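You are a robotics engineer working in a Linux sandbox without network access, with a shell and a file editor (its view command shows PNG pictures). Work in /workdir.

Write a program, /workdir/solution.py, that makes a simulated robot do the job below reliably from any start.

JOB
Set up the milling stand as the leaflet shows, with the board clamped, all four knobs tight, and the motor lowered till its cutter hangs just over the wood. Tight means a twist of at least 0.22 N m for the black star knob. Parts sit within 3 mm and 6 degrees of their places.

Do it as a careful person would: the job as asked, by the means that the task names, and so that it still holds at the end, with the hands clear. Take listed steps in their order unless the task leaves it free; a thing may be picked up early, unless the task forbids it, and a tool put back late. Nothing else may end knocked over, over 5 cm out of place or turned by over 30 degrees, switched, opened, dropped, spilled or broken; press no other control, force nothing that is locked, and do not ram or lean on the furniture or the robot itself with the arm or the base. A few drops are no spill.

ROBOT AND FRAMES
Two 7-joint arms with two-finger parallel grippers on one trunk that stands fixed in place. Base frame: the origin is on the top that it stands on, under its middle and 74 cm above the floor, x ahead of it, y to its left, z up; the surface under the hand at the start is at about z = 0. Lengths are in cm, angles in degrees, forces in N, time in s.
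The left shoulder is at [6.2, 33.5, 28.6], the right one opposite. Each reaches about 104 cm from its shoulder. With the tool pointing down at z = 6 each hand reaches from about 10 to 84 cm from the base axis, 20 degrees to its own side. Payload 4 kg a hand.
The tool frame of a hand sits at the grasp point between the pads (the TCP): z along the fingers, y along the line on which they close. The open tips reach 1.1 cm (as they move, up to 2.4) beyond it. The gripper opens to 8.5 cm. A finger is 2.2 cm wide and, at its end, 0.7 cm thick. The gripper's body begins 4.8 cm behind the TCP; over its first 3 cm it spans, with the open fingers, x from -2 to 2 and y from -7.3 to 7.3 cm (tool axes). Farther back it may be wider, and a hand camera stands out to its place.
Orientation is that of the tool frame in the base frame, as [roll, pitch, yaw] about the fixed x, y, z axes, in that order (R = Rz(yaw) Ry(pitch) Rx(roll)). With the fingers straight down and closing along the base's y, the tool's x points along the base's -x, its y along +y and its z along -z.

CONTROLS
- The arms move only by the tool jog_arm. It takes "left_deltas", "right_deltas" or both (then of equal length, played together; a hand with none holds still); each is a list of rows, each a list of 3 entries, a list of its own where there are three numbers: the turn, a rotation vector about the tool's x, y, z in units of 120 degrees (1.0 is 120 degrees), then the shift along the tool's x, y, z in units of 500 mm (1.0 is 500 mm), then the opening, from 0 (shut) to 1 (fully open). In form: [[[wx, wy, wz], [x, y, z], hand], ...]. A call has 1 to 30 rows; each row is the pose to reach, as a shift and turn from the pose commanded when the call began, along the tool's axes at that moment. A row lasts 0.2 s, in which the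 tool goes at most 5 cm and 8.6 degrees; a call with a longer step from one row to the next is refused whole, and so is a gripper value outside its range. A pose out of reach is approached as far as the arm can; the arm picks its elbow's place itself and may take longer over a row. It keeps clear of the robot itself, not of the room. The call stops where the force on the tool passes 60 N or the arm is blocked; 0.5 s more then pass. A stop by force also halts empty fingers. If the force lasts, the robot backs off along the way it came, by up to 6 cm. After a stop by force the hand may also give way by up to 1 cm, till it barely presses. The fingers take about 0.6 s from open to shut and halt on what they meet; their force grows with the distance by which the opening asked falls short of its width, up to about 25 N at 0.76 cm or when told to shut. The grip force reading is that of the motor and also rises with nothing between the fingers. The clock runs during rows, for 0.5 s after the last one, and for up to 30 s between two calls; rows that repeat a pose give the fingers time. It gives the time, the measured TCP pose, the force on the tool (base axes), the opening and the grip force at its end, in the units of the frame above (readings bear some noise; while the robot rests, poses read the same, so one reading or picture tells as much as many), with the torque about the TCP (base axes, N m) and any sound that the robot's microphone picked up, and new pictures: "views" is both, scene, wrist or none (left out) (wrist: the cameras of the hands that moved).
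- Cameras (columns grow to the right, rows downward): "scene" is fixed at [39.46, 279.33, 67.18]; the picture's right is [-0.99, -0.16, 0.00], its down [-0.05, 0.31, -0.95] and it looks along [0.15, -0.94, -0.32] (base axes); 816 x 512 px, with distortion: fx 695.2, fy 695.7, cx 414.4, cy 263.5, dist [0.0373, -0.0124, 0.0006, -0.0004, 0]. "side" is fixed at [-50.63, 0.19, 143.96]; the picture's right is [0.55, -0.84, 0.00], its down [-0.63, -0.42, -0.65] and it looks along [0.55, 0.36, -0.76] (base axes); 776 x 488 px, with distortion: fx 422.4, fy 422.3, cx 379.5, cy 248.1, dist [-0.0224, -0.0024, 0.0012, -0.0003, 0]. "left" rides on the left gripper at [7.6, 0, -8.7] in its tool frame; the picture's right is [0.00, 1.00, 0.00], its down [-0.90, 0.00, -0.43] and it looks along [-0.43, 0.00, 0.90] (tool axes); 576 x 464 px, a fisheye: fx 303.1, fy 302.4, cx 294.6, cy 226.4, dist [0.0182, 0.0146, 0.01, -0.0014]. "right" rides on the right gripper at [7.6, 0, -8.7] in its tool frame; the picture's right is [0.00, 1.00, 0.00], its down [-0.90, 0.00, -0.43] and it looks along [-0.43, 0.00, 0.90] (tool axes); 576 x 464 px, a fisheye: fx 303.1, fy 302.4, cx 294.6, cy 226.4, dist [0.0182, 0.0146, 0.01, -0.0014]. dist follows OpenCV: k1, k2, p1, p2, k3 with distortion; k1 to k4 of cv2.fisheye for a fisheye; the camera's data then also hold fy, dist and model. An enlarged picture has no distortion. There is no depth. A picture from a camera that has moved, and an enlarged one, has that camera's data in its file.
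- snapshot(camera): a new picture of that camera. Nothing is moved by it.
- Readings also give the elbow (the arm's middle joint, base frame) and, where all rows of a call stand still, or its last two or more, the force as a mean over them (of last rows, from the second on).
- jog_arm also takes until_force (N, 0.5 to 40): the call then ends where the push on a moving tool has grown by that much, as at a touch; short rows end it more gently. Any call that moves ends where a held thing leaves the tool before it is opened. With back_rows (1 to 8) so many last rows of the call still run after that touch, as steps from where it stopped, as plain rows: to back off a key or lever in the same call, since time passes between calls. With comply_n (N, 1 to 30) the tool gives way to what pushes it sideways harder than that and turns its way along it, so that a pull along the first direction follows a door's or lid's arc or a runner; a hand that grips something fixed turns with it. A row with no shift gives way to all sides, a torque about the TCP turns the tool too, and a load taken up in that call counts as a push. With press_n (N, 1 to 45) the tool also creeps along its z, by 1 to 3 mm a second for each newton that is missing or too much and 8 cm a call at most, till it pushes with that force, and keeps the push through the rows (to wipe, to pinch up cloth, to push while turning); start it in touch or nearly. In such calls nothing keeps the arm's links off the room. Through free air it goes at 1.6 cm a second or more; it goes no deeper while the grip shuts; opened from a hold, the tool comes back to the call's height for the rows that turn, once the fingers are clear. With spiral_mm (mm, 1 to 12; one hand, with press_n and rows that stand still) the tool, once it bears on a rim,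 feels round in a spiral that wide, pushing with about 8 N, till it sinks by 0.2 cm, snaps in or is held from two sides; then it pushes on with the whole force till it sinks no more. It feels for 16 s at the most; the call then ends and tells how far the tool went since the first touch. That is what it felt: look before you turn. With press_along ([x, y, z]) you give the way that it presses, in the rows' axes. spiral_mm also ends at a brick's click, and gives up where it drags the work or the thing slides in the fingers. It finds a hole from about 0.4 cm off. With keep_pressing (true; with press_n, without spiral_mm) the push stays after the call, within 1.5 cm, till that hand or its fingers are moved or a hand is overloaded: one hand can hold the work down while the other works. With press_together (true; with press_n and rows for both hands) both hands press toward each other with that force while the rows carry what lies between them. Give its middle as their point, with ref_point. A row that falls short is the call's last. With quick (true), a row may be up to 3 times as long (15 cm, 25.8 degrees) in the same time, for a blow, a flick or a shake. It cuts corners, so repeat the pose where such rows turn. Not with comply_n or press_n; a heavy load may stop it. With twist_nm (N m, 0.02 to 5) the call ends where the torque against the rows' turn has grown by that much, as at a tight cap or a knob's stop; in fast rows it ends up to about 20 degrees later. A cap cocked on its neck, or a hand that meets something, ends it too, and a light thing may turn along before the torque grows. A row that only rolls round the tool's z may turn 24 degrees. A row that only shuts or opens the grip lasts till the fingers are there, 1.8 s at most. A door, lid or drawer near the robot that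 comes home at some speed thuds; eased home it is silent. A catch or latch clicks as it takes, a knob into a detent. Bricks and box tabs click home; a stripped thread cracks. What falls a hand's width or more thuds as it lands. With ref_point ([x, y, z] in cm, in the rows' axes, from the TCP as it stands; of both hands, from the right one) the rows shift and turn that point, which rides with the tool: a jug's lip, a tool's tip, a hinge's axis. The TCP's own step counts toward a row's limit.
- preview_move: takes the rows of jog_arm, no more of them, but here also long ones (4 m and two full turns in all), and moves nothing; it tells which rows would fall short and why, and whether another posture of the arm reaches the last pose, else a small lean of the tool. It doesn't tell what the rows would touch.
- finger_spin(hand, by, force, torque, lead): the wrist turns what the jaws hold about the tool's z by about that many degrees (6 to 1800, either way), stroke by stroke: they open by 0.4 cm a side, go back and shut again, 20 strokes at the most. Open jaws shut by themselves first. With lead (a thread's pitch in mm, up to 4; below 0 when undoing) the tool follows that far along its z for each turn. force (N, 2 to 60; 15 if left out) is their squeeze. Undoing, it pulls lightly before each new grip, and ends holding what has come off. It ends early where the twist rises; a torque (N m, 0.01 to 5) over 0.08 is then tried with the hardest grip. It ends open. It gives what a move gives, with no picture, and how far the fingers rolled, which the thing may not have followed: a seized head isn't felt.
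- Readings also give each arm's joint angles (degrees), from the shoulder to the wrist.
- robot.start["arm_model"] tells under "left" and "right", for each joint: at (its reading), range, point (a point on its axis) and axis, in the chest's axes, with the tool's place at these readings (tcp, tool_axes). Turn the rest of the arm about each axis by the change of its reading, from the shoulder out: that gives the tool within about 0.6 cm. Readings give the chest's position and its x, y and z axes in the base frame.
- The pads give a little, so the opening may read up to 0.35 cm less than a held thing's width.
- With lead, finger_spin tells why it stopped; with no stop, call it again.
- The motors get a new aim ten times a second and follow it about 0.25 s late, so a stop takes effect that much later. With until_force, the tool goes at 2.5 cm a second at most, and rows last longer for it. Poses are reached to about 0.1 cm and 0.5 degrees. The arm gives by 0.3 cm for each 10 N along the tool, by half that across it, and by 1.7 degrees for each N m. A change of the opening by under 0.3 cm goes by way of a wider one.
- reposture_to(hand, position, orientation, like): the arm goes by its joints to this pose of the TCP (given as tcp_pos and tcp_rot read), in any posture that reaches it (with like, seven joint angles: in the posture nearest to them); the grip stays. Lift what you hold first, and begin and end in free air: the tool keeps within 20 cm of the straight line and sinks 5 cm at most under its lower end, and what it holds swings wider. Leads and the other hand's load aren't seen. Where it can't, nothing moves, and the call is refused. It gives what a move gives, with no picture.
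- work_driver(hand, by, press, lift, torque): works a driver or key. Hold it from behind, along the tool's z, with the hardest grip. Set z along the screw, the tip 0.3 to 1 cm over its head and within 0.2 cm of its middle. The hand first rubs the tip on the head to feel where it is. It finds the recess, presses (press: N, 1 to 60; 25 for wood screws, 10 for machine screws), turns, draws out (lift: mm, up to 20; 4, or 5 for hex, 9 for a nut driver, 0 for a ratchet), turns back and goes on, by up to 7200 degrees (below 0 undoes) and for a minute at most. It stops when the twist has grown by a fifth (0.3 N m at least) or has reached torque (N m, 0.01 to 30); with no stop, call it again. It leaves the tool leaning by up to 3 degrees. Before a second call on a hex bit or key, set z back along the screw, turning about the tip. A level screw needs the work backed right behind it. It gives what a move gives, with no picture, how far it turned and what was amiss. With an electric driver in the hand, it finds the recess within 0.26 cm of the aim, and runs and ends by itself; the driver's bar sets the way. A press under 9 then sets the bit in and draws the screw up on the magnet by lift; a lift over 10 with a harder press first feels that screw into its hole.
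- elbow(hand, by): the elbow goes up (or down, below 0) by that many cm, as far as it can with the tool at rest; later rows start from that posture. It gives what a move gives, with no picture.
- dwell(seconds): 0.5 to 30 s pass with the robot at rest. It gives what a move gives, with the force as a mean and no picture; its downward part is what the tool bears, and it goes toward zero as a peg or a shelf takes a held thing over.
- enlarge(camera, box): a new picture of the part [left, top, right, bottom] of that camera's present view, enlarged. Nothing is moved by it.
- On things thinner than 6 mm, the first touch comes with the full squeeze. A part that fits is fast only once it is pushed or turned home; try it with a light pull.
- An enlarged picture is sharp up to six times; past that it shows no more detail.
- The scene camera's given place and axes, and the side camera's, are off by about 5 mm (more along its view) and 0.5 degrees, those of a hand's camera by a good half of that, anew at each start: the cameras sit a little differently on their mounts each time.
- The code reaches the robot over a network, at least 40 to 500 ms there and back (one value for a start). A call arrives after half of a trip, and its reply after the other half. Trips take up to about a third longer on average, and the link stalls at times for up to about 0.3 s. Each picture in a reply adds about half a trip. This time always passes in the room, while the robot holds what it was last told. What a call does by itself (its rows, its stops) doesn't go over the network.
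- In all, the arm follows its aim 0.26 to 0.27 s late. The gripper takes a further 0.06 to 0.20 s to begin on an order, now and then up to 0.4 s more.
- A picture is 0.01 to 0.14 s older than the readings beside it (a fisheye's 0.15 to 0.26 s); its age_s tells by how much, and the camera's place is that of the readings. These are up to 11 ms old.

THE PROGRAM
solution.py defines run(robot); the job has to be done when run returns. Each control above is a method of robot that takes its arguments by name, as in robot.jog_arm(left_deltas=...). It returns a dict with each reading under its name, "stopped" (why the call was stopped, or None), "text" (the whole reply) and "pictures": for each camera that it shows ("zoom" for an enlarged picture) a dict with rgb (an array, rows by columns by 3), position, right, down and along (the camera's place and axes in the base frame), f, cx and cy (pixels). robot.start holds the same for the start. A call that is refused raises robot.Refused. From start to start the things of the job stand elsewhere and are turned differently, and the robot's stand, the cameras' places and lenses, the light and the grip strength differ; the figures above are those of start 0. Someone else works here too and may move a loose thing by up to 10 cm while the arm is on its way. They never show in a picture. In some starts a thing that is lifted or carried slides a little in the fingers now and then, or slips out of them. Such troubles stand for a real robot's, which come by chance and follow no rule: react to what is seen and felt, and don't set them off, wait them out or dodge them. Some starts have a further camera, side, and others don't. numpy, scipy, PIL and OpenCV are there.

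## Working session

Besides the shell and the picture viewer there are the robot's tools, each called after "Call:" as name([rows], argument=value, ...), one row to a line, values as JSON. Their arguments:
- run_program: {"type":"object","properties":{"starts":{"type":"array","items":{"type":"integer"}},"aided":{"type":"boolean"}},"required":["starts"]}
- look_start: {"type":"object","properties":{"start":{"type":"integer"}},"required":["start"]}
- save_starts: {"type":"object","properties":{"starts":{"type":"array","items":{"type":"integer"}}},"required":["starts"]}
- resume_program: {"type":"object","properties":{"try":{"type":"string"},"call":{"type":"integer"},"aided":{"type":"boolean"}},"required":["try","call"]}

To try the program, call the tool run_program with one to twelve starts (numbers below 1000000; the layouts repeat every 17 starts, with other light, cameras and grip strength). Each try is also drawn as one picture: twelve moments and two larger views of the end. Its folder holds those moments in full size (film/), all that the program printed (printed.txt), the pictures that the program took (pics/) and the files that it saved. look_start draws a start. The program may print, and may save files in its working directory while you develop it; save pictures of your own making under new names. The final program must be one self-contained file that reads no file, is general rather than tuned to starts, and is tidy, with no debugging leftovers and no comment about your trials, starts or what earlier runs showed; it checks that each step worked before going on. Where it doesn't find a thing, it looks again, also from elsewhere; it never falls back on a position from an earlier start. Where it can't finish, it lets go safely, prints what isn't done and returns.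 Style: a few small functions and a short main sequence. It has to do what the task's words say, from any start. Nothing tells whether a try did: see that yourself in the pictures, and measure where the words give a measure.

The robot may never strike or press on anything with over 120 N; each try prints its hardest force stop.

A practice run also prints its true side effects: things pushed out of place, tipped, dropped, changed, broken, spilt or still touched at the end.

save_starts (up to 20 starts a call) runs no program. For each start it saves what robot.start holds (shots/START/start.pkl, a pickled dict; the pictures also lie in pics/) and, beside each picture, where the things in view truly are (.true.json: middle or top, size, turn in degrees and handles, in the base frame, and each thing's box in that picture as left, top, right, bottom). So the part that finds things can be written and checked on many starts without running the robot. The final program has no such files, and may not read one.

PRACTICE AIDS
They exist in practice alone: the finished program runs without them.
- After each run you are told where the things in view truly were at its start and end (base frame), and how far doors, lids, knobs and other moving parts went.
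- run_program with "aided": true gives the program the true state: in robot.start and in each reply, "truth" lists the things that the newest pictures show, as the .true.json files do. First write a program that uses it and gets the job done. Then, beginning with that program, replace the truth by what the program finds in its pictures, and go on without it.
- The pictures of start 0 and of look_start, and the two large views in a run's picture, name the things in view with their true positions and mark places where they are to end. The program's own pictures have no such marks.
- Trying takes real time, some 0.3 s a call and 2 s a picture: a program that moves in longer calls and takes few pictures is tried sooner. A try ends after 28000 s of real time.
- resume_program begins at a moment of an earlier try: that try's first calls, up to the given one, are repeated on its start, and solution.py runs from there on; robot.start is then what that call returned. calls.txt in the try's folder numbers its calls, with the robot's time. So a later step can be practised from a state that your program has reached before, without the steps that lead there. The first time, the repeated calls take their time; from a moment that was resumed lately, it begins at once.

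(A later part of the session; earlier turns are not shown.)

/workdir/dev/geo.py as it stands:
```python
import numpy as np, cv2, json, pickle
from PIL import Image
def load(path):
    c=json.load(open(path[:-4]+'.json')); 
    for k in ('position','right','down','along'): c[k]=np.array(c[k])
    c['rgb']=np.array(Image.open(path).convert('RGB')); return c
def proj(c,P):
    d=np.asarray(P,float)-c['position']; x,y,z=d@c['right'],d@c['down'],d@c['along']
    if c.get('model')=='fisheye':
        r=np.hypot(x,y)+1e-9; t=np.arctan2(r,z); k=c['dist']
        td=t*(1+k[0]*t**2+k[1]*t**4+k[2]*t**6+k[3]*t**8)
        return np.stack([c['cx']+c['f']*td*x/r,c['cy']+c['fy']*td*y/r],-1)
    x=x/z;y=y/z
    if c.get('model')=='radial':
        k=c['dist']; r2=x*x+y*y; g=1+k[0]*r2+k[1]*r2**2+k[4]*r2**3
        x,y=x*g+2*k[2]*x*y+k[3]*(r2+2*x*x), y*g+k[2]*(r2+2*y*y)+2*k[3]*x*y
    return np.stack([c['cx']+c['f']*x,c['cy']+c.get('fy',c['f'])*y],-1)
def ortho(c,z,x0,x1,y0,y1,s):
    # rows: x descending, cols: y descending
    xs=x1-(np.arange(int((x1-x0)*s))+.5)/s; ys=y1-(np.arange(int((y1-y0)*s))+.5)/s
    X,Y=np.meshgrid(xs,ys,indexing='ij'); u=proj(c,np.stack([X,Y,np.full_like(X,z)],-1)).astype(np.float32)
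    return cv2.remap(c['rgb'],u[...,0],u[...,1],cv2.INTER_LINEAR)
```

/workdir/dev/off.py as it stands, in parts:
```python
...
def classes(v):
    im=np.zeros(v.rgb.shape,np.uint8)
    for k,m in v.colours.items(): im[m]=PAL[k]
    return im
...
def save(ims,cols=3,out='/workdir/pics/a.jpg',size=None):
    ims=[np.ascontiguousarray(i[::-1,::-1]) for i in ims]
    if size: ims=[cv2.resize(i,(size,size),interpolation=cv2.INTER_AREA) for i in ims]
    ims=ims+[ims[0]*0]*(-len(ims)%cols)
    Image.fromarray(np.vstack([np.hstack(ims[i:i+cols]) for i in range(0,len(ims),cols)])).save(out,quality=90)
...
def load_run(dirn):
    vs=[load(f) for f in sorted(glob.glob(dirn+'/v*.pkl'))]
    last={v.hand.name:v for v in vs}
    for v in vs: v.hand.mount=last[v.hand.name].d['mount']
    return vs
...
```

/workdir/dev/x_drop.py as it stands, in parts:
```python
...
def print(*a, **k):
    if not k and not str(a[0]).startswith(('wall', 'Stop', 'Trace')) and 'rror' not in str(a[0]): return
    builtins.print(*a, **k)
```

Call:
run_program(starts=[1003,1004,1005,1006,1007,1008,1009,1010,1011,1012,1013,1014], aided=true)

```text
start 1003: the program ran to its end; ended at 3153 s after 880 calls; force stops 0; side effects: none; picture: runs/015_start1003/film.png
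truly, at the start (base frame, cm): orange stop peg middle [45.2, 46.3, 3.1], turned -95.0 degrees; orange stop peg middle [49.8, 45.8, 3.1], turned -95.0 degrees; orange stop peg middle [45.6, 50.8, 3.1], turned -95.0 degrees; orange stop peg middle [50.2, 50.4, 3.1], turned -95.0 degrees; pale packing board middle [35.8, 54.4, 0.9], turned -96.0 degrees; dark hardwood board middle [18.7, 47.8, 1.0], turned -129.0 degrees; black heel post middle [46.0, 55.4, 4.1], turned -95.0 degrees; blue strap clamp middle [48.2, 62.0, 0.6], turned -8.0 degrees; red depth sleeve middle [33.8, -21.8, 3.9], turned -107.0 degrees; black heel post middle [50.6, 55.0, 4.1], turned -95.0 degrees; blue strap clamp middle [50.7, 68.0, 0.6], turned -20.0 degrees; red depth sleeve middle [28.8, -30.8, 3.9], turned -95.0 degrees; motor bridge middle [40.6, -20.5, 0.8], turned -89.0 degrees; milling motor middle [49.9, -6.6, 9.4], turned -90.0 degrees; black star knob middle [9.9, 3.1, 1.2], turned 90.0 degrees; black star knob middle [18.7, -4.5, 1.2], turned 121.0 degrees
truly, at the end (base frame, cm): orange stop peg middle [54.5, 47.4, 3.1], turned -56.0 degrees; orange stop peg middle [26.7, 15.0, 2.7], turned -35.0 degrees; orange stop peg middle [32.8, 48.8, 0.9], turned -69.0 degrees; orange stop peg middle [34.2, 15.0, 2.7], turned -94.0 degrees; pale packing board middle [30.4, 19.7, 2.9], turned 89.0 degrees; dark hardwood board middle [43.5, 42.6, 1.0], turned 177.0 degrees; black heel post middle [30.5, 4.2, 3.7], turned -180.0 degrees; blue strap clamp middle [30.5, 33.2, 4.0], turned 89.0 degrees; red depth sleeve middle [33.8, -21.8, 3.9], turned -107.0 degrees; black heel post middle [5.5, -23.5, 1.0], turned -61.0 degrees; blue strap clamp middle [30.5, 6.8, 6.2], turned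 -90.0 degrees; red depth sleeve middle [28.8, -30.8, 3.9], turned -95.0 degrees; motor bridge middle [40.6, -20.5, 0.8], turned -89.0 degrees; milling motor middle [49.9, -6.6, 9.4], turned -90.0 degrees; black star knob middle [9.9, 3.1, 1.2], turned 90.0 degrees; black star knob middle [18.7, -4.5, 1.2], turned 121.0 degrees

    return np.vstack(errors).sum(1)
           ~~~~~~~~~^^^^^^^^
    return _nx.concatenate(arrs, 0, dtype=dtype, casting=casting)
           ~~~~~~~~~~~~~~~^^^^^^^^^^^^^^^^^^^^^^^^^^^^^^^^^^^^^^^
ValueError: need at least one array to concatenate

wall 6348 cpu 1000

start 1004: the program ran to its end; ended at 2514 s after 769 calls; force stops 0; side effects: none; picture: runs/015_start1004/film.png
truly, at the start (base frame, cm): orange stop peg middle [49.2, 45.4, 3.1], turned -92.0 degrees; orange stop peg middle [53.8, 45.2, 3.1], turned -92.0 degrees; orange stop peg middle [49.3, 50.0, 3.1], turned -92.0 degrees; orange stop peg middle [53.9, 49.8, 3.1], turned -92.0 degrees; pale packing board middle [32.8, 53.2, 0.9], turned -93.0 degrees; dark hardwood board middle [15.4, 55.0, 1.0], turned -108.0 degrees; black heel post middle [49.5, 54.6, 4.1], turned -92.0 degrees; blue strap clamp middle [52.2, 61.8, 0.6], turned -12.0 degrees; red depth sleeve middle [24.1, -21.3, 3.9], turned -119.0 degrees; black heel post middle [54.1, 54.4, 4.1], turned -92.0 degrees; blue strap clamp middle [38.8, 72.3, 0.6], turned 6.0 degrees; red depth sleeve middle [32.5, -21.7, 3.9], turned -75.0 degrees; motor bridge middle [41.9, -19.5, 0.8], turned -90.0 degrees; milling motor middle [54.5, -8.5, 9.4], turned -119.0 degrees; black star knob middle [17.0, -5.6, 1.2], turned 97.0 degrees; black star knob middle [23.9, -8.2, 1.2], turned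 90.0 degrees
truly, at the end (base frame, cm): orange stop peg middle [34.2, 25.0, 2.7], turned 137.0 degrees; orange stop peg middle [26.7, 25.0, 2.7], turned -100.0 degrees; orange stop peg middle [26.8, 15.0, 2.7], turned -78.0 degrees; orange stop peg middle [50.9, 36.9, 1.2], turned 48.0 degrees; pale packing board middle [30.5, 19.9, 2.9], turned 90.0 degrees; dark hardwood board middle [30.4, 20.0, 4.8], turned -90.0 degrees; black heel post middle [30.5, 35.8, 3.7], turned -76.0 degrees; blue strap clamp middle [30.6, 6.8, 6.4], turned -90.0 degrees; red depth sleeve middle [24.1, -21.3, 3.9], turned -119.0 degrees; black heel post middle [30.5, 4.2, 3.7], turned -137.0 degrees; blue strap clamp middle [30.4, 33.2, 6.4], turned 90.0 degrees; red depth sleeve middle [32.5, -21.7, 3.9], turned -75.0 degrees; motor bridge middle [41.9, -19.5, 0.8], turned -90.0 degrees; milling motor middle [54.5, -8.5, 9.4], turned -119.0 degrees; black star knob middle [17.0, -5.6, 1.2], turned 97.0 degrees; black star knob middle [23.9, -8.2, 1.2], turned 90.0 degrees

    return np.vstack(errors).sum(1)
           ~~~~~~~~~^^^^^^^^
    return _nx.concatenate(arrs, 0, dtype=dtype, casting=casting)
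           ~~~~~~~~~~~~~~~^^^^^^^^^^^^^^^^^^^^^^^^^^^^^^^^^^^^^^^
ValueError: need at least one array to concatenate

wall 5330 cpu 852

start 1005: the program ran to its end; ended at 102 s after 10 calls; force stops 0; side effects: none; picture: runs/015_start1005/film.png
truly, at the start (base frame, cm): orange stop peg middle [46.1, 36.6, 3.1], turned -90.0 degrees; orange stop peg middle [50.7, 36.6, 3.1], turned -90.0 degrees; orange stop peg middle [46.1, 41.2, 3.1], turned -90.0 degrees; orange stop peg middle [50.7, 41.2, 3.1], turned -90.0 degrees; pale packing board middle [35.2, 45.8, 0.9], turned -97.0 degrees; dark hardwood board middle [18.6, 45.6, 1.0], turned -81.0 degrees; black heel post middle [46.1, 45.8, 4.1], turned -90.0 degrees; blue strap clamp middle [51.0, 51.8, 0.6], turned -10.0 degrees; red depth sleeve middle [13.0, -25.8, 3.9], turned -111.0 degrees; black heel post middle [50.7, 45.8, 4.1], turned -90.0 degrees; blue strap clamp middle [50.3, 59.3, 0.6], turned -4.0 degrees; red depth sleeve middle [26.0, -31.1, 3.9], turned -52.0 degrees; motor bridge middle [37.8, -28.7, 0.8], turned -91.0 degrees; milling motor middle [47.8, -19.8, 9.4], turned -100.0 degrees; black star knob middle [21.9, -16.7, 1.2], turned 104.0 degrees; black star knob middle [25.7, -23.8, 1.2], turned 86.0 degrees
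truly, at the end (base frame, cm): orange stop peg middle [46.1, 36.6, 3.1], turned -90.0 degrees; orange stop peg middle [50.7, 36.6, 3.1], turned -90.0 degrees; orange stop peg middle [46.1, 41.2, 3.1], turned -90.0 degrees; orange stop peg middle [50.7, 41.2, 3.1], turned -90.0 degrees; pale packing board middle [35.2, 45.8, 0.9], turned -97.0 degrees; dark hardwood board middle [18.6, 45.6, 1.0], turned -81.0 degrees; black heel post middle [46.1, 45.8, 4.1], turned -90.0 degrees; blue strap clamp middle [51.0, 51.8, 0.6], turned -10.0 degrees; red depth sleeve middle [13.0, -25.8, 3.9], turned -111.0 degrees; black heel post middle [50.7, 45.8, 4.1], turned -90.0 degrees; blue strap clamp middle [50.3, 59.3, 0.6], turned -4.0 degrees; red depth sleeve middle [26.0, -31.1, 3.9], turned -52.0 degrees; motor bridge middle [37.8, -28.7, 0.8], turned -91.0 degrees; milling motor middle [47.8, -19.8, 9.4], turned -100.0 degrees; black star knob middle [21.9, -16.7, 1.2], turned 104.0 degrees; black star knob middle [25.7, -23.8, 1.2], turned 86.0 degrees
Stopped: the base plate is not to be seen. Not done: stop peg, stop peg, stop peg, stop peg, packing board, hardwood board, heel post, heel post, strap clamp, strap clamp, star knob, star knob, depth sleeve, depth sleeve, motor bridge, star knob, star knob, milling motor
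wall 289 cpu 70

start 1006: the program ran to its end; ended at 5104 s after 1300 calls; force stops 0; side effects: none; picture: runs/015_start1006/film.png
truly, at the start (base frame, cm): orange stop peg middle [43.0, 5.2, 3.1], turned -88.0 degrees; orange stop peg middle [47.6, 5.3, 3.1], turned -88.0 degrees; orange stop peg middle [42.9, 9.8, 3.1], turned -88.0 degrees; orange stop peg middle [47.5, 9.9, 3.1], turned -88.0 degrees; pale packing board middle [32.3, 13.7, 0.9], turned -91.0 degrees; dark hardwood board middle [18.2, 4.2, 1.0], turned -118.0 degrees; black heel post middle [42.8, 14.4, 4.1], turned -88.0 degrees; blue strap clamp middle [56.6, 15.3, 0.6], turned -8.0 degrees; red depth sleeve middle [14.6, -54.6, 3.9], turned -84.0 degrees; black heel post middle [47.4, 14.5, 4.1], turned -88.0 degrees; blue strap clamp middle [52.9, 23.6, 0.6], turned 20.0 degrees; red depth sleeve middle [14.9, -60.9, 3.9], turned -61.0 degrees; motor bridge middle [39.0, -57.0, 0.8], turned -92.0 degrees; milling motor middle [48.9, -51.7, 9.4], turned -106.0 degrees; black star knob middle [16.6, -45.7, 1.2], turned 120.0 degrees; black star knob middle [23.3, -55.5, 1.2], turned 118.0 degrees
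truly, at the end (base frame, cm): orange stop peg middle [34.2, -15.0, 2.7], turned -124.0 degrees; orange stop peg middle [34.2, -25.0, 2.7], turned -123.0 degrees; orange stop peg middle [40.8, 31.8, 0.9], turned 176.0 degrees; orange stop peg middle [26.7, -25.0, 2.7], turned -128.0 degrees; pale packing board middle [30.5, -20.0, 2.9], turned -90.0 degrees; dark hardwood board middle [30.3, -20.1, 4.8], turned -91.0 degrees; black heel post middle [42.0, 3.4, 3.4], turned -41.0 degrees; blue strap clamp middle [51.9, -20.0, 3.6], turned 23.0 degrees; red depth sleeve middle [39.7, -27.7, 5.9], turned -148.0 degrees; black heel post middle [45.3, 13.6, 4.1], turned -90.0 degrees; blue strap clamp middle [30.5, -6.8, 6.0], turned 89.0 degrees; red depth sleeve middle [35.5, -28.4, 3.4], turned -19.0 degrees; motor bridge middle [32.3, -27.5, 6.6], turned -55.0 degrees; milling motor middle [48.9, -51.7, 9.4], turned -106.0 degrees; black star knob middle [16.6, -45.7, 1.2], turned 120.0 degrees; black star knob middle [65.9, 4.9, 1.7], turned 130.0 degrees
wall 9638 cpu 2023

start 1007: the program ran to its end; ended at 6276 s after 1885 calls; force stops 0; side effects: mill heel1 was dropped, not set down; mill bridge was dropped, not set down; mill strap1 was dropped, not set down; mill board was dropped, not set down; picture: runs/015_start1007/film.png
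truly, at the start (base frame, cm): orange stop peg middle [45.7, 15.5, 3.1], turned -95.0 degrees; orange stop peg middle [50.3, 15.2, 3.1], turned -95.0 degrees; orange stop peg middle [46.0, 20.1, 3.1], turned -95.0 degrees; orange stop peg middle [50.6, 19.7, 3.1], turned -95.0 degrees; pale packing board middle [32.2, 24.7, 0.9], turned -88.0 degrees; dark hardwood board middle [15.1, 16.1, 1.0], turned -95.0 degrees; black heel post middle [46.4, 24.7, 4.1], turned -95.0 degrees; blue strap clamp middle [45.1, 30.6, 0.6], turned 4.0 degrees; red depth sleeve middle [33.0, -49.2, 3.9], turned -86.0 degrees; black heel post middle [51.0, 24.3, 4.1], turned -95.0 degrees; blue strap clamp middle [52.2, 38.0, 0.6], turned 31.0 degrees; red depth sleeve middle [22.7, -58.2, 3.9], turned -83.0 degrees; motor bridge middle [41.5, -48.1, 0.8], turned -89.0 degrees; milling motor middle [52.4, -39.8, 9.4], turned -96.0 degrees; black star knob middle [13.5, -24.2, 1.2], turned 58.0 degrees; black star knob middle [15.9, -40.7, 1.2], turned 114.0 degrees
truly, at the end (base frame, cm): orange stop peg middle [26.7, -15.0, 2.7], turned 123.0 degrees; orange stop peg middle [34.2, -5.0, 2.7], turned -143.0 degrees; orange stop peg middle [26.7, -5.0, 2.7], turned -101.0 degrees; orange stop peg middle [18.5, -33.8, 0.9], turned -23.0 degrees; pale packing board middle [30.5, -9.8, 2.9], turned -90.0 degrees; dark hardwood board middle [30.5, -9.8, 4.8], turned -90.0 degrees; black heel post middle [30.5, 5.8, 3.7], turned -44.0 degrees; blue strap clamp middle [30.4, 3.2, 6.4], turned 90.0 degrees; red depth sleeve middle [21.4, -2.3, 5.9], turned 52.0 degrees; black heel post middle [30.5, -25.8, 3.7], turned -11.0 degrees; blue strap clamp middle [30.5, -23.1, 6.4], turned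 -91.0 degrees; red depth sleeve middle [39.7, -17.7, 5.9], turned -51.0 degrees; motor bridge middle [31.0, -15.2, 6.6], turned -36.0 degrees; milling motor middle [52.4, -39.8, 9.4], turned -96.0 degrees; black star knob middle [13.5, -24.2, 1.2], turned 58.0 degrees; black star knob middle [15.9, -40.7, 1.2], turned 114.0 degrees
wall 9563 cpu 1434

start 1008: the program ran to its end; ended at 5240 s after 1293 calls; force stops 0; side effects: none; picture: runs/015_start1008/film.png
truly, at the start (base frame, cm): orange stop peg middle [43.5, 45.9, 3.1], turned -92.0 degrees; orange stop peg middle [48.1, 45.8, 3.1], turned -92.0 degrees; orange stop peg middle [43.6, 50.5, 3.1], turned -92.0 degrees; orange stop peg middle [48.2, 50.4, 3.1], turned -92.0 degrees; pale packing board middle [34.3, 56.5, 0.9], turned -95.0 degrees; dark hardwood board middle [18.2, 53.9, 1.0], turned -114.0 degrees; black heel post middle [43.8, 55.1, 4.1], turned -92.0 degrees; blue strap clamp middle [46.0, 61.5, 0.6], turned -3.0 degrees; red depth sleeve middle [17.7, -10.5, 3.9], turned -126.0 degrees; black heel post middle [48.4, 55.0, 4.1], turned -92.0 degrees; blue strap clamp middle [56.2, 64.8, 0.6], turned 13.0 degrees; red depth sleeve middle [25.0, -20.6, 3.9], turned -76.0 degrees; motor bridge middle [38.2, -17.0, 0.8], turned -90.0 degrees; milling motor middle [47.9, -10.0, 9.4], turned -85.0 degrees; black star knob middle [16.0, 1.4, 1.2], turned 86.0 degrees; black star knob middle [25.1, -11.6, 1.2], turned 74.0 degrees
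truly, at the end (base frame, cm): orange stop peg middle [43.3, 46.2, 3.1], turned -92.0 degrees; orange stop peg middle [26.8, 15.0, 2.7], turned -40.0 degrees; orange stop peg middle [23.7, 48.2, 0.9], turned -163.0 degrees; orange stop peg middle [34.2, 15.0, 2.7], turned -144.0 degrees; pale packing board middle [30.5, 20.1, 2.9], turned 90.0 degrees; dark hardwood board middle [30.6, 20.1, 4.8], turned -90.0 degrees; black heel post middle [34.8, 41.0, 1.8], turned -153.0 degrees; blue strap clamp middle [30.5, 33.2, 6.0], turned 90.0 degrees; red depth sleeve middle [21.3, 27.7, 5.9], turned 104.0 degrees; black heel post middle [30.5, 4.2, 3.7], turned 169.0 degrees; blue strap clamp middle [30.5, 6.8, 6.4], turned -93.0 degrees; red depth sleeve middle [39.7, 12.3, 5.9], turned 45.0 degrees; motor bridge middle [30.5, 20.0, 10.6], turned -40.0 degrees; milling motor middle [28.0, 22.5, 14.0], turned 49.0 degrees; black star knob middle [15.1, 39.9, 1.4], turned 97.0 degrees; black star knob middle [30.5, 32.2, 8.8], turned -109.0 degrees
wall 9742 cpu 2275

start 1009: the program ran to its end; ended at 4807 s after 1226 calls; force stops 0; side effects: none; picture: runs/015_start1009/film.png
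truly, at the start (base frame, cm): orange stop peg middle [43.5, 6.7, 3.1], turned -96.0 degrees; orange stop peg middle [48.1, 6.2, 3.1], turned -96.0 degrees; orange stop peg middle [44.0, 11.3, 3.1], turned -96.0 degrees; orange stop peg middle [48.5, 10.8, 3.1], turned -96.0 degrees; pale packing board middle [33.5, 12.9, 0.9], turned -93.0 degrees; dark hardwood board middle [13.4, 8.5, 1.0], turned -115.0 degrees; black heel post middle [44.4, 15.8, 4.1], turned -96.0 degrees; blue strap clamp middle [57.1, 11.6, 0.6], turned -22.0 degrees; red depth sleeve middle [27.1, -60.9, 3.9], turned -125.0 degrees; black heel post middle [49.0, 15.4, 4.1], turned -96.0 degrees; blue strap clamp middle [47.8, 31.2, 0.6], turned -28.0 degrees; red depth sleeve middle [31.9, -70.4, 3.9], turned -76.0 degrees; motor bridge middle [39.0, -57.7, 0.8], turned -90.0 degrees; milling motor middle [49.1, -50.6, 9.4], turned -81.0 degrees; black star knob middle [19.5, -43.0, 1.2], turned 93.0 degrees; black star knob middle [16.5, -52.3, 1.2], turned 105.0 degrees
truly, at the end (base frame, cm): orange stop peg middle [34.3, -25.0, 2.7], turned -51.0 degrees; orange stop peg middle [34.2, -15.0, 2.7], turned -73.0 degrees; orange stop peg middle [26.8, -15.0, 2.7], turned -61.0 degrees; orange stop peg middle [26.8, -25.0, 2.7], turned 109.0 degrees; pale packing board middle [30.6, -19.9, 2.9], turned -90.0 degrees; dark hardwood board middle [30.5, -20.1, 4.8], turned -90.0 degrees; black heel post middle [30.5, -35.8, 3.7], turned 152.0 degrees; blue strap clamp middle [30.5, -33.1, 6.4], turned -91.0 degrees; red depth sleeve middle [39.7, -27.7, 5.9], turned -53.0 degrees; black heel post middle [-0.7, 27.2, 1.0], turned -37.0 degrees; blue strap clamp middle [30.5, -6.8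, 6.0], turned 89.0 degrees; red depth sleeve middle [21.3, -12.3, 5.9], turned -74.0 degrees; motor bridge middle [31.5, -20.8, 13.4], turned -44.0 degrees; milling motor middle [49.1, -50.6, 9.4], turned -81.0 degrees; black star knob middle [19.5, -43.0, 1.2], turned 93.0 degrees; black star knob middle [16.5, -52.3, 1.2], turned 105.0 degrees
wall 8565 cpu 1551

start 1010: the program ran to its end; ended at 4487 s after 1264 calls; force stops 0; side effects: mill bridge was dropped, not set down; mill motor was dropped, not set down; mill board was dropped, not set down; mill heel0 was dropped, not set down; picture: runs/015_start1010/film.png
truly, at the start (base frame, cm): orange stop peg middle [49.8, 5.4, 3.1], turned -72.0 degrees; orange stop peg middle [54.2, 6.9, 3.1], turned -72.0 degrees; orange stop peg middle [48.4, 9.8, 3.1], turned -72.0 degrees; orange stop peg middle [52.7, 11.3, 3.1], turned -72.0 degrees; pale packing board middle [34.4, 15.1, 0.9], turned -88.0 degrees; dark hardwood board middle [17.9, 5.9, 1.0], turned -114.0 degrees; black heel post middle [46.9, 14.2, 4.1], turned -72.0 degrees; blue strap clamp middle [43.4, 22.1, 0.6], turned -4.0 degrees; red depth sleeve middle [13.2, -55.1, 3.9], turned -79.0 degrees; black heel post middle [51.3, 15.6, 4.1], turned -72.0 degrees; blue strap clamp middle [48.0, 30.1, 0.6], turned -10.0 degrees; red depth sleeve middle [15.7, -68.3, 3.9], turned -89.0 degrees; motor bridge middle [40.3, -58.5, 0.8], turned -87.0 degrees; milling motor middle [50.5, -47.8, 9.4], turned -97.0 degrees; black star knob middle [13.1, -38.7, 1.2], turned 71.0 degrees; black star knob middle [22.8, -55.2, 1.2], turned 125.0 degrees
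truly, at the end (base frame, cm): orange stop peg middle [44.0, -4.7, 2.1], turned -105.0 degrees; orange stop peg middle [43.3, -14.0, 0.9], turned -176.0 degrees; orange stop peg middle [26.8, -25.0, 2.7], turned -123.0 degrees; orange stop peg middle [34.2, -25.0, 2.7], turned -100.0 degrees; pale packing board middle [30.7, -20.3, 2.9], turned -92.0 degrees; dark hardwood board middle [25.7, -10.4, 3.9], turned -92.0 degrees; black heel post middle [38.8, -6.6, 3.0], turned 162.0 degrees; blue strap clamp middle [30.5, -33.2, 4.1], turned -90.0 degrees; red depth sleeve middle [37.1, -42.5, 1.4], turned 124.0 degrees; black heel post middle [30.5, -4.2, 3.7], turned 169.0 degrees; blue strap clamp middle [30.5, -6.8, 6.2], turned 90.0 degrees; red depth sleeve middle [21.3, -12.3, 5.9], turned -135.0 degrees; motor bridge middle [30.5, -20.0, 10.0], turned -40.0 degrees; milling motor middle [45.5, -29.9, 2.6], turned -168.0 degrees; black star knob middle [39.7, -27.7, 13.3], turned -160.0 degrees; black star knob middle [30.5, -32.2, 8.8], turned 140.0 degrees
wall 8588 cpu 1617

start 1011: the program ran to its end; ended at 4768 s after 1022 calls; force stops 0; side effects: none; picture: runs/015_start1011/film.png
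truly, at the start (base frame, cm): orange stop peg middle [44.3, 46.0, 3.1], turned -88.0 degrees; orange stop peg middle [48.9, 46.2, 3.1], turned -88.0 degrees; orange stop peg middle [44.2, 50.6, 3.1], turned -88.0 degrees; orange stop peg middle [48.8, 50.8, 3.1], turned -88.0 degrees; pale packing board middle [32.5, 53.0, 0.9], turned -92.0 degrees; dark hardwood board middle [12.0, 51.2, 1.0], turned -80.0 degrees; black heel post middle [44.0, 55.2, 4.1], turned -88.0 degrees; blue strap clamp middle [58.0, 56.7, 0.6], turned -7.0 degrees; red depth sleeve middle [11.1, -9.9, 3.9], turned -86.0 degrees; black heel post middle [48.6, 55.4, 4.1], turned -88.0 degrees; blue strap clamp middle [58.9, 62.2, 0.6], turned 9.0 degrees; red depth sleeve middle [15.2, -29.8, 3.9], turned -83.0 degrees; motor bridge middle [40.3, -17.0, 0.8], turned -91.0 degrees; milling motor middle [50.9, -11.5, 9.4], turned -73.0 degrees; black star knob middle [12.8, -3.8, 1.2], turned 54.0 degrees; black star knob middle [18.5, -15.6, 1.2], turned 59.0 degrees
truly, at the end (base frame, cm): orange stop peg middle [26.7, 25.0, 2.7], turned -128.0 degrees; orange stop peg middle [26.8, 15.0, 2.7], turned 26.0 degrees; orange stop peg middle [34.2, 25.0, 2.7], turned -149.0 degrees; orange stop peg middle [44.4, 12.7, 0.9], turned 26.0 degrees; pale packing board middle [30.5, 20.0, 2.9], turned 90.0 degrees; dark hardwood board middle [30.4, 20.0, 4.8], turned -90.0 degrees; black heel post middle [30.5, 35.8, 3.7], turned -74.0 degrees; blue strap clamp middle [43.0, 33.1, 0.6], turned 93.0 degrees; red depth sleeve middle [21.3, 27.7, 5.9], turned -115.0 degrees; black heel post middle [30.5, 4.2, 3.7], turned -79.0 degrees; blue strap clamp middle [30.5, 6.9, 6.4], turned -90.0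 degrees; red depth sleeve middle [39.7, 12.3, 5.9], turned 69.0 degrees; motor bridge middle [30.5, 20.0, 10.7], turned -40.0 degrees; milling motor middle [31.1, 15.3, 13.8], turned 27.0 degrees; black star knob middle [39.7, 12.3, 13.3], turned 20.0 degrees; black star knob middle [30.5, 7.8, 8.8], turned 20.0 degrees
wall 9597 cpu 2353

start 1012: the program ran to its end; ended at 2794 s after 796 calls; force stops 0; side effects: none; picture: runs/015_start1012/film.png
truly, at the start (base frame, cm): orange stop peg middle [41.7, 43.7, 3.1], turned -89.0 degrees; orange stop peg middle [46.3, 43.8, 3.1], turned -89.0 degrees; orange stop peg middle [41.6, 48.3, 3.1], turned -89.0 degrees; orange stop peg middle [46.2, 48.4, 3.1], turned -89.0 degrees; pale packing board middle [33.0, 55.3, 0.9], turned -93.0 degrees; dark hardwood board middle [15.5, 49.5, 1.0], turned -109.0 degrees; black heel post middle [41.5, 52.9, 4.1], turned -89.0 degrees; blue strap clamp middle [46.7, 61.3, 0.6], turned 28.0 degrees; red depth sleeve middle [10.3, -8.0, 3.9], turned -82.0 degrees; black heel post middle [46.1, 53.0, 4.1], turned -89.0 degrees; blue strap clamp middle [39.8, 72.5, 0.6], turned -1.0 degrees; red depth sleeve middle [15.6, -25.6, 3.9], turned -120.0 degrees; motor bridge middle [40.8, -19.9, 0.8], turned -94.0 degrees; milling motor middle [50.6, -11.1, 9.4], turned -93.0 degrees; black star knob middle [16.0, -0.6, 1.2], turned 101.0 degrees; black star knob middle [18.1, -11.4, 1.2], turned 123.0 degrees
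truly, at the end (base frame, cm): orange stop peg middle [26.8, 25.0, 2.7], turned -119.0 degrees; orange stop peg middle [25.5, 13.7, 2.9], turned -47.0 degrees; orange stop peg middle [34.2, 25.0, 2.7], turned -157.0 degrees; orange stop peg middle [34.3, 15.0, 2.7], turned -170.0 degrees; pale packing board middle [30.6, 20.0, 2.9], turned 90.0 degrees; dark hardwood board middle [30.4, 20.1, 4.8], turned -90.0 degrees; black heel post middle [29.3, 38.3, 3.0], turned -89.0 degrees; blue strap clamp middle [30.6, 6.7, 6.4], turned -90.0 degrees; red depth sleeve middle [21.3, 27.8, 5.9], turned -20.0 degrees; black heel post middle [30.5, 4.2, 3.7], turned 159.0 degrees; blue strap clamp middle [30.5, 33.2, 6.0], turned 89.0 degrees; red depth sleeve middle [29.1, -4.9, 1.4], turned -149.0 degrees; motor bridge middle [30.5, 20.0, 10.0], turned -40.0 degrees; milling motor middle [30.5, 20.0, 13.5], turned -61.0 degrees; black star knob middle [21.3, 27.7, 13.3], turned 140.0 degrees; black star knob middle [25.8, -34.3, 1.7], turned 178.0 degrees
wall 6875 cpu 1444

start 1013: the program ran to its end; ended at 2369 s after 774 calls; force stops 0; side effects: mill strap0 was dropped, not set down; mill board was dropped, not set down; mill bridge was dropped, not set down; mill motor was dropped, not set down; mill heel1 was dropped, not set down; picture: runs/015_start1013/film.png
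truly, at the start (base frame, cm): orange stop peg middle [40.9, 13.2, 3.1], turned -96.0 degrees; orange stop peg middle [45.5, 12.7, 3.1], turned -96.0 degrees; orange stop peg middle [41.4, 17.7, 3.1], turned -96.0 degrees; orange stop peg middle [46.0, 17.3, 3.1], turned -96.0 degrees; pale packing board middle [33.4, 25.6, 0.9], turned -87.0 degrees; dark hardwood board middle [15.8, 13.5, 1.0], turned -114.0 degrees; black heel post middle [41.9, 22.3, 4.1], turned -96.0 degrees; blue strap clamp middle [44.3, 30.1, 0.6], turned 3.0 degrees; red depth sleeve middle [16.4, -42.3, 3.9], turned -84.0 degrees; black heel post middle [46.4, 21.8, 4.1], turned -96.0 degrees; blue strap clamp middle [39.3, 42.5, 0.6], turned 7.0 degrees; red depth sleeve middle [14.3, -52.3, 3.9], turned -103.0 degrees; motor bridge middle [38.2, -47.0, 0.8], turned -90.0 degrees; milling motor middle [48.4, -41.5, 9.4], turned -56.0 degrees; black star knob middle [20.1, -33.8, 1.2], turned 92.0 degrees; black star knob middle [24.5, -43.0, 1.2], turned 119.0 degrees
truly, at the end (base frame, cm): orange stop peg middle [34.3, 24.1, 0.9], turned -111.0 degrees; orange stop peg middle [34.2, -15.0, 2.7], turned -75.0 degrees; orange stop peg middle [41.3, 17.9, 3.1], turned -97.0 degrees; orange stop peg middle [26.8, -15.0, 2.7], turned -113.0 degrees; pale packing board middle [30.5, -10.1, 2.9], turned -90.0 degrees; dark hardwood board middle [30.4, -10.0, 4.8], turned -90.0 degrees; black heel post middle [30.5, 5.8, 3.7], turned 49.0 degrees; blue strap clamp middle [30.5, -23.1, 6.4], turned -90.0 degrees; red depth sleeve middle [25.0, -38.0, 1.4], turned -92.0 degrees; black heel post middle [30.5, -25.8, 3.7], turned -36.0 degrees; blue strap clamp middle [30.4, 3.3, 6.4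], turned 90.0 degrees; red depth sleeve middle [21.3, -2.2, 5.9], turned -129.0 degrees; motor bridge middle [30.5, -10.0, 10.0], turned 140.0 degrees; milling motor middle [30.5, -10.0, 13.5], turned -49.0 degrees; black star knob middle [35.2, -13.1, 11.7], turned 107.0 degrees; black star knob middle [21.3, -2.3, 13.3], turned 80.0 degrees
wall 6578 cpu 1338

start 1014: the program ran to its end; ended at 4326 s after 1181 calls; force stops 0; side effects: none; picture: runs/015_start1014/film.png
truly, at the start (base frame, cm): orange stop peg middle [43.6, 26.3, 3.1], turned -96.0 degrees; orange stop peg middle [48.1, 25.9, 3.1], turned -96.0 degrees; orange stop peg middle [44.0, 30.9, 3.1], turned -96.0 degrees; orange stop peg middle [48.6, 30.5, 3.1], turned -96.0 degrees; pale packing board middle [34.0, 34.7, 0.9], turned -98.0 degrees; dark hardwood board middle [21.1, 34.9, 1.0], turned -71.0 degrees; black heel post middle [44.5, 35.5, 4.1], turned -96.0 degrees; blue strap clamp middle [46.3, 41.8, 0.6], turned -15.0 degrees; red depth sleeve middle [18.4, -38.2, 3.9], turned -113.0 degrees; black heel post middle [49.1, 35.0, 4.1], turned -96.0 degrees; blue strap clamp middle [33.7, 51.4, 0.6], turned 32.0 degrees; red depth sleeve middle [19.7, -44.6, 3.9], turned -56.0 degrees; motor bridge middle [38.2, -37.0, 0.8], turned -90.0 degrees; milling motor middle [47.7, -28.0, 9.4], turned -106.0 degrees; black star knob middle [17.4, -24.6, 1.2], turned 114.0 degrees; black star knob middle [25.6, -30.2, 1.2], turned 82.0 degrees
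truly, at the end (base frame, cm): orange stop peg middle [26.7, 5.0, 2.7], turned -146.0 degrees; orange stop peg middle [34.2, -5.0, 2.7], turned -162.0 degrees; orange stop peg middle [34.2, 5.0, 2.7], turned 10.0 degrees; orange stop peg middle [26.8, -5.0, 2.7], turned 164.0 degrees; pale packing board middle [30.4, 0.0, 2.9], turned -90.0 degrees; dark hardwood board middle [46.0, 9.6, 1.0], turned -88.0 degrees; black heel post middle [30.5, 15.8, 3.7], turned 146.0 degrees; blue strap clamp middle [30.5, 13.2, 6.2], turned 90.0 degrees; red depth sleeve middle [39.7, -7.7, 5.9], turned -92.0 degrees; black heel post middle [30.5, -15.8, 3.7], turned -153.0 degrees; blue strap clamp middle [30.5, -13.2, 6.2], turned -90.0 degrees; red depth sleeve middle [21.3, 7.7, 5.9], turned -95.0 degrees; motor bridge middle [30.5, 0.0, 10.6], turned 140.0 degrees; milling motor middle [30.5, 0.0, 14.0], turned 39.0 degrees; black star knob middle [39.7, -7.7, 13.3], turned 46.0 degrees; black star knob middle [30.5, 12.2, 8.8], turned -160.0 degrees
wall 7696 cpu 1292
```

```bash
cd /workdir/dev; for r in ../runs/015_*; do python3 steps.py $r | sed -E 's/<[^>]*>//g; s/ !DROPPED on purpose!/ D/; s/ +/ /g' > /tmp/$(basename $r).txt; done; cat /tmp/015_*.txt | awk '/ D /{k=$1" "$2; n[k]++; if($0~/FAILED/) f[k]++} !/ D /&&/FAILED/{o[$1" "$2]++} END{for(k in n) print k,n[k],"failed",f[k]+0,"| undropped failed",o[k]+0}'; for r in 1003 1004 1006 1007; do grep -E "####|FAILED" /tmp/015_start$r.txt | cut -c1-330; done
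```

```text
hard boar: 8 failed 3 | undropped failed 0
pack boar: 8 failed 0 | undropped failed 0
dept slee: 15 failed 4 | undropped failed 0
heel post: 18 failed 6 | undropped failed 2
stop peg: 25 failed 10 | undropped failed 3
mill moto: 5 failed 4 | undropped failed 0
star knob: 24 failed 8 | undropped failed 2
stra clam: 21 failed 2 | undropped failed 0
moto brid: 5 failed 3 | undropped failed 0
##### ../runs/015_start1003
stop peg: L0 D S.97/0(e2t0) S1.00/0(e1t0) !the stop peg! !the stop peg! !the stop peg! !the stop peg! !the stop peg! !the stop peg! !the stop peg! !the stop peg! !the stop peg! !the stop peg! !the stop peg! !be put in! !STEP FAILED HERE! [78s]
stop peg: !the stop peg! !the stop peg! !the stop peg! !the stop peg! !the stop peg! !the stop peg! !the stop peg! !the stop peg! !the stop peg! !the stop peg! !the stop peg! !the stop peg! !be put in! !STEP FAILED HERE! [0s]
hard boar: L15 D S.86/180(e23t169) S.73/169(e1t169) DRAG REFUSED S.88/170(e2t169) S.81/169(e1t169) DRAG S.84/172(e3t168) S.80/170(e2t168) DRAG S.86/169(e2t168) S.80/168(e2t168) DRAG S.85/169(e2t168) S.80/168(e1t168) DRAG S.84/167(e2t167) S.81/167(e2t167) DRAG S.82/170(e1t166) S.82/166(e1t166) DRAG S.86/166(e0t166) S.86/166(e1t16
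heel post: L45 !of the fingers! S.83/90(e1t90) S.80/90(e1t90) L15>stage S.90/90(e1t90) S.86/90(e1t90) L30 REFUSED REFUSED S.90/90(e2t90) S.87/90(e1t90) L0>stage !of the fingers! S.88/90(e1t90) !arm was stopped! S.88/90(e1t90) R45 !no free way! R45 !no free way! R45 !no free way! R45 !no free way! R45 !no free way! R45 !no free w
##### ../runs/015_start1004
stop peg: L0 D S.50/90 S.51/0 S.53/0 S.49/90 S.64/90 S.49/90 S.49/90 S.53/75 S.53/75 S.70/164 !the stop peg! !the stop peg! !the stop peg! !the stop peg! !the stop peg! !the stop peg! !the stop peg! !the stop peg! !the stop peg! !the stop peg! !the stop peg! !be put in! !STEP FAILED HERE! [448s]
##### ../runs/015_start1006
stop peg: L0 D S.93/0(e1t0) S.98/0(e2t0) !the stop peg! !the stop peg! !the stop peg! !the stop peg! !the stop peg! !the stop peg! !the stop peg! !the stop peg! !the stop peg! !the stop peg! !the stop peg! !be put in! !STEP FAILED HERE! [61s]
heel post: L15 D S.72/90 S.62/0(e14t0) R15 !where it was! R15 !where it was! S.65/90 S.59/0 R15 !where it was! S.70/90 S.76/90 !the heel post! !the heel post! !the heel post! !the heel post! !the heel post! !the heel post! !the heel post! !the heel post! !be put in! !STEP FAILED HERE! [250s]
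heel post: !the heel post! !the heel post! !the heel post! !the heel post! !the heel post! !the heel post! !the heel post! !the heel post! !the heel post! !the heel post! !the heel post! !the heel post! !be put in! !STEP FAILED HERE! [0s]
stra clam: L15 D S.95/0(e24t128) S.80/44(e6t128) !the strap clamp! !the strap clamp! !the strap clamp! !the strap clamp! !the strap clamp! !the strap clamp! !the strap clamp! !the strap clamp! !the strap clamp! !the strap clamp! !the strap clamp! !be put in! !STEP FAILED HERE! [105s]
star knob: R0 D S.65/0 S.60/170 !the star knob! !the star knob! !the star knob! !the star knob! !the star knob! !the star knob! !the star knob! !the star knob! !the star knob! !the star knob! !the star knob! !be put in! !STEP FAILED HERE! [80s]
dept slee: R0 D S.86/90(e1t90) S.93/90(e1t90) DRAG S.88/90(e1t90) S.91/90(e1t90) DRAG S.89/90(e1t90) S.94/90(e1t90) DRAG S.89/90(e1t90) S.93/90(e1t90) DRAG S.89/90(e1t90) S.94/90(e1t90) DRAG S.89/90(e1t90) S.93/90(e1t90) DRAG S.90/90(e1t90) S.94/90(e1t90) DRAG S.88/90(e1t90) S.93/90(e1t90) DRAG S.90/90(e1t90) S.92/90(e1t90) DRAG
moto brid: R15 D S.51/0 S.03/0 S.03/0 S.03/0 S.03/0 S.03/0 S.03/0 S.03/0 S.03/0 S.03/0 S.03/0 S.03/0 S.03/0 S.03/0 S.03/0 S.03/0 S.03/0 S.03/0 !to be seen! S.74/5(e0t180) S.04/0 S.04/0 S.04/0 S.04/0 S.04/0 S.04/0 S.04/0 S.04/0 S.04/0 S.04/0 S.04/0 S.04/0 S.04/0 S.04/0 S.04/0 S.04/0 S.04/0 !to be seen! S.73/5(e0t180) S.05/0 S.05/
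##### ../runs/015_start1007
stop peg: L0 D S.95/90(e1t90) S.80/90(e1t90) DRAG S.96/90(e1t90) S.93/90(e1t90) DRAG S.96/90(e0t90) S.94/90(e1t90) DRAG S.97/90(e1t90) S.89/90(e1t90) L15>stage !of the fingers! S.98/90(e1t90) S.86/90(e1t90) DRAG S.97/90(e2t90) S.86/90(e1t90) DRAG S.92/90(e3t90) S.90/90(e1t90) DRAG S.96/90(e2t90) S.95/90(e1t90) DRAG S.97/90(e2t90
moto brid: R0 D S.42/0 S.03/0 S.03/0 S.03/0 S.03/0 S.03/0 S.03/0 S.03/0 S.03/0 S.03/0 S.03/0 S.03/0 S.03/0 S.03/0 S.03/0 !no free way! S.03/0 S.03/0 S.03/0 !to be seen! S.48/0 S.02/0 S.02/0 S.02/0 S.02/0 S.02/0 S.02/0 S.02/0 S.02/0 S.02/0 S.02/0 S.02/0 S.02/0 S.02/0 S.02/0 !no free way! S.02/0 S.02/0 S.02/0 !to be seen! S.60/38(
```

```bash
cd /workdir/dev; cat ../runs/015_start1005/log.txt | cut -c1-200 | grep -v "^[0-9]* [0-9]*s" ; python3 - <<'E'
from off import *
vs=load_run('../runs/015_start1005'); print([v.hand.tint for v in vs[:2]])
save([v.rgb.astype(np.uint8) for v in vs[:4]]+[classes(v) for v in vs[:4]],4,size=380)
E
```

```text
1 view left f 237.7
2 view right f 237.7
# search base plate 0.29 [35.82, -63.26, 0.0] hd 89.8 lean 0.0  (19.1s)
5 view right f 237.7
# search base plate 0.43 [30.63, 9.56, 0.0] hd -179.9 lean 0.0  (23.7s)
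7 view right f 237.7
# search base plate 0.55 [30.63, 9.49, 0.0] hd 179.9 lean 0.0  (48.7s)
9 view right f 237.7
# search base plate 0.54 [30.56, 9.52, 0.0] hd 179.7 lean 0.0  (97.5s)
!! MISHAP the base plate is not to be seen
[array([ 0.05106005, -0.03205408]), array([-0.03555258,  0.02329601])]
```

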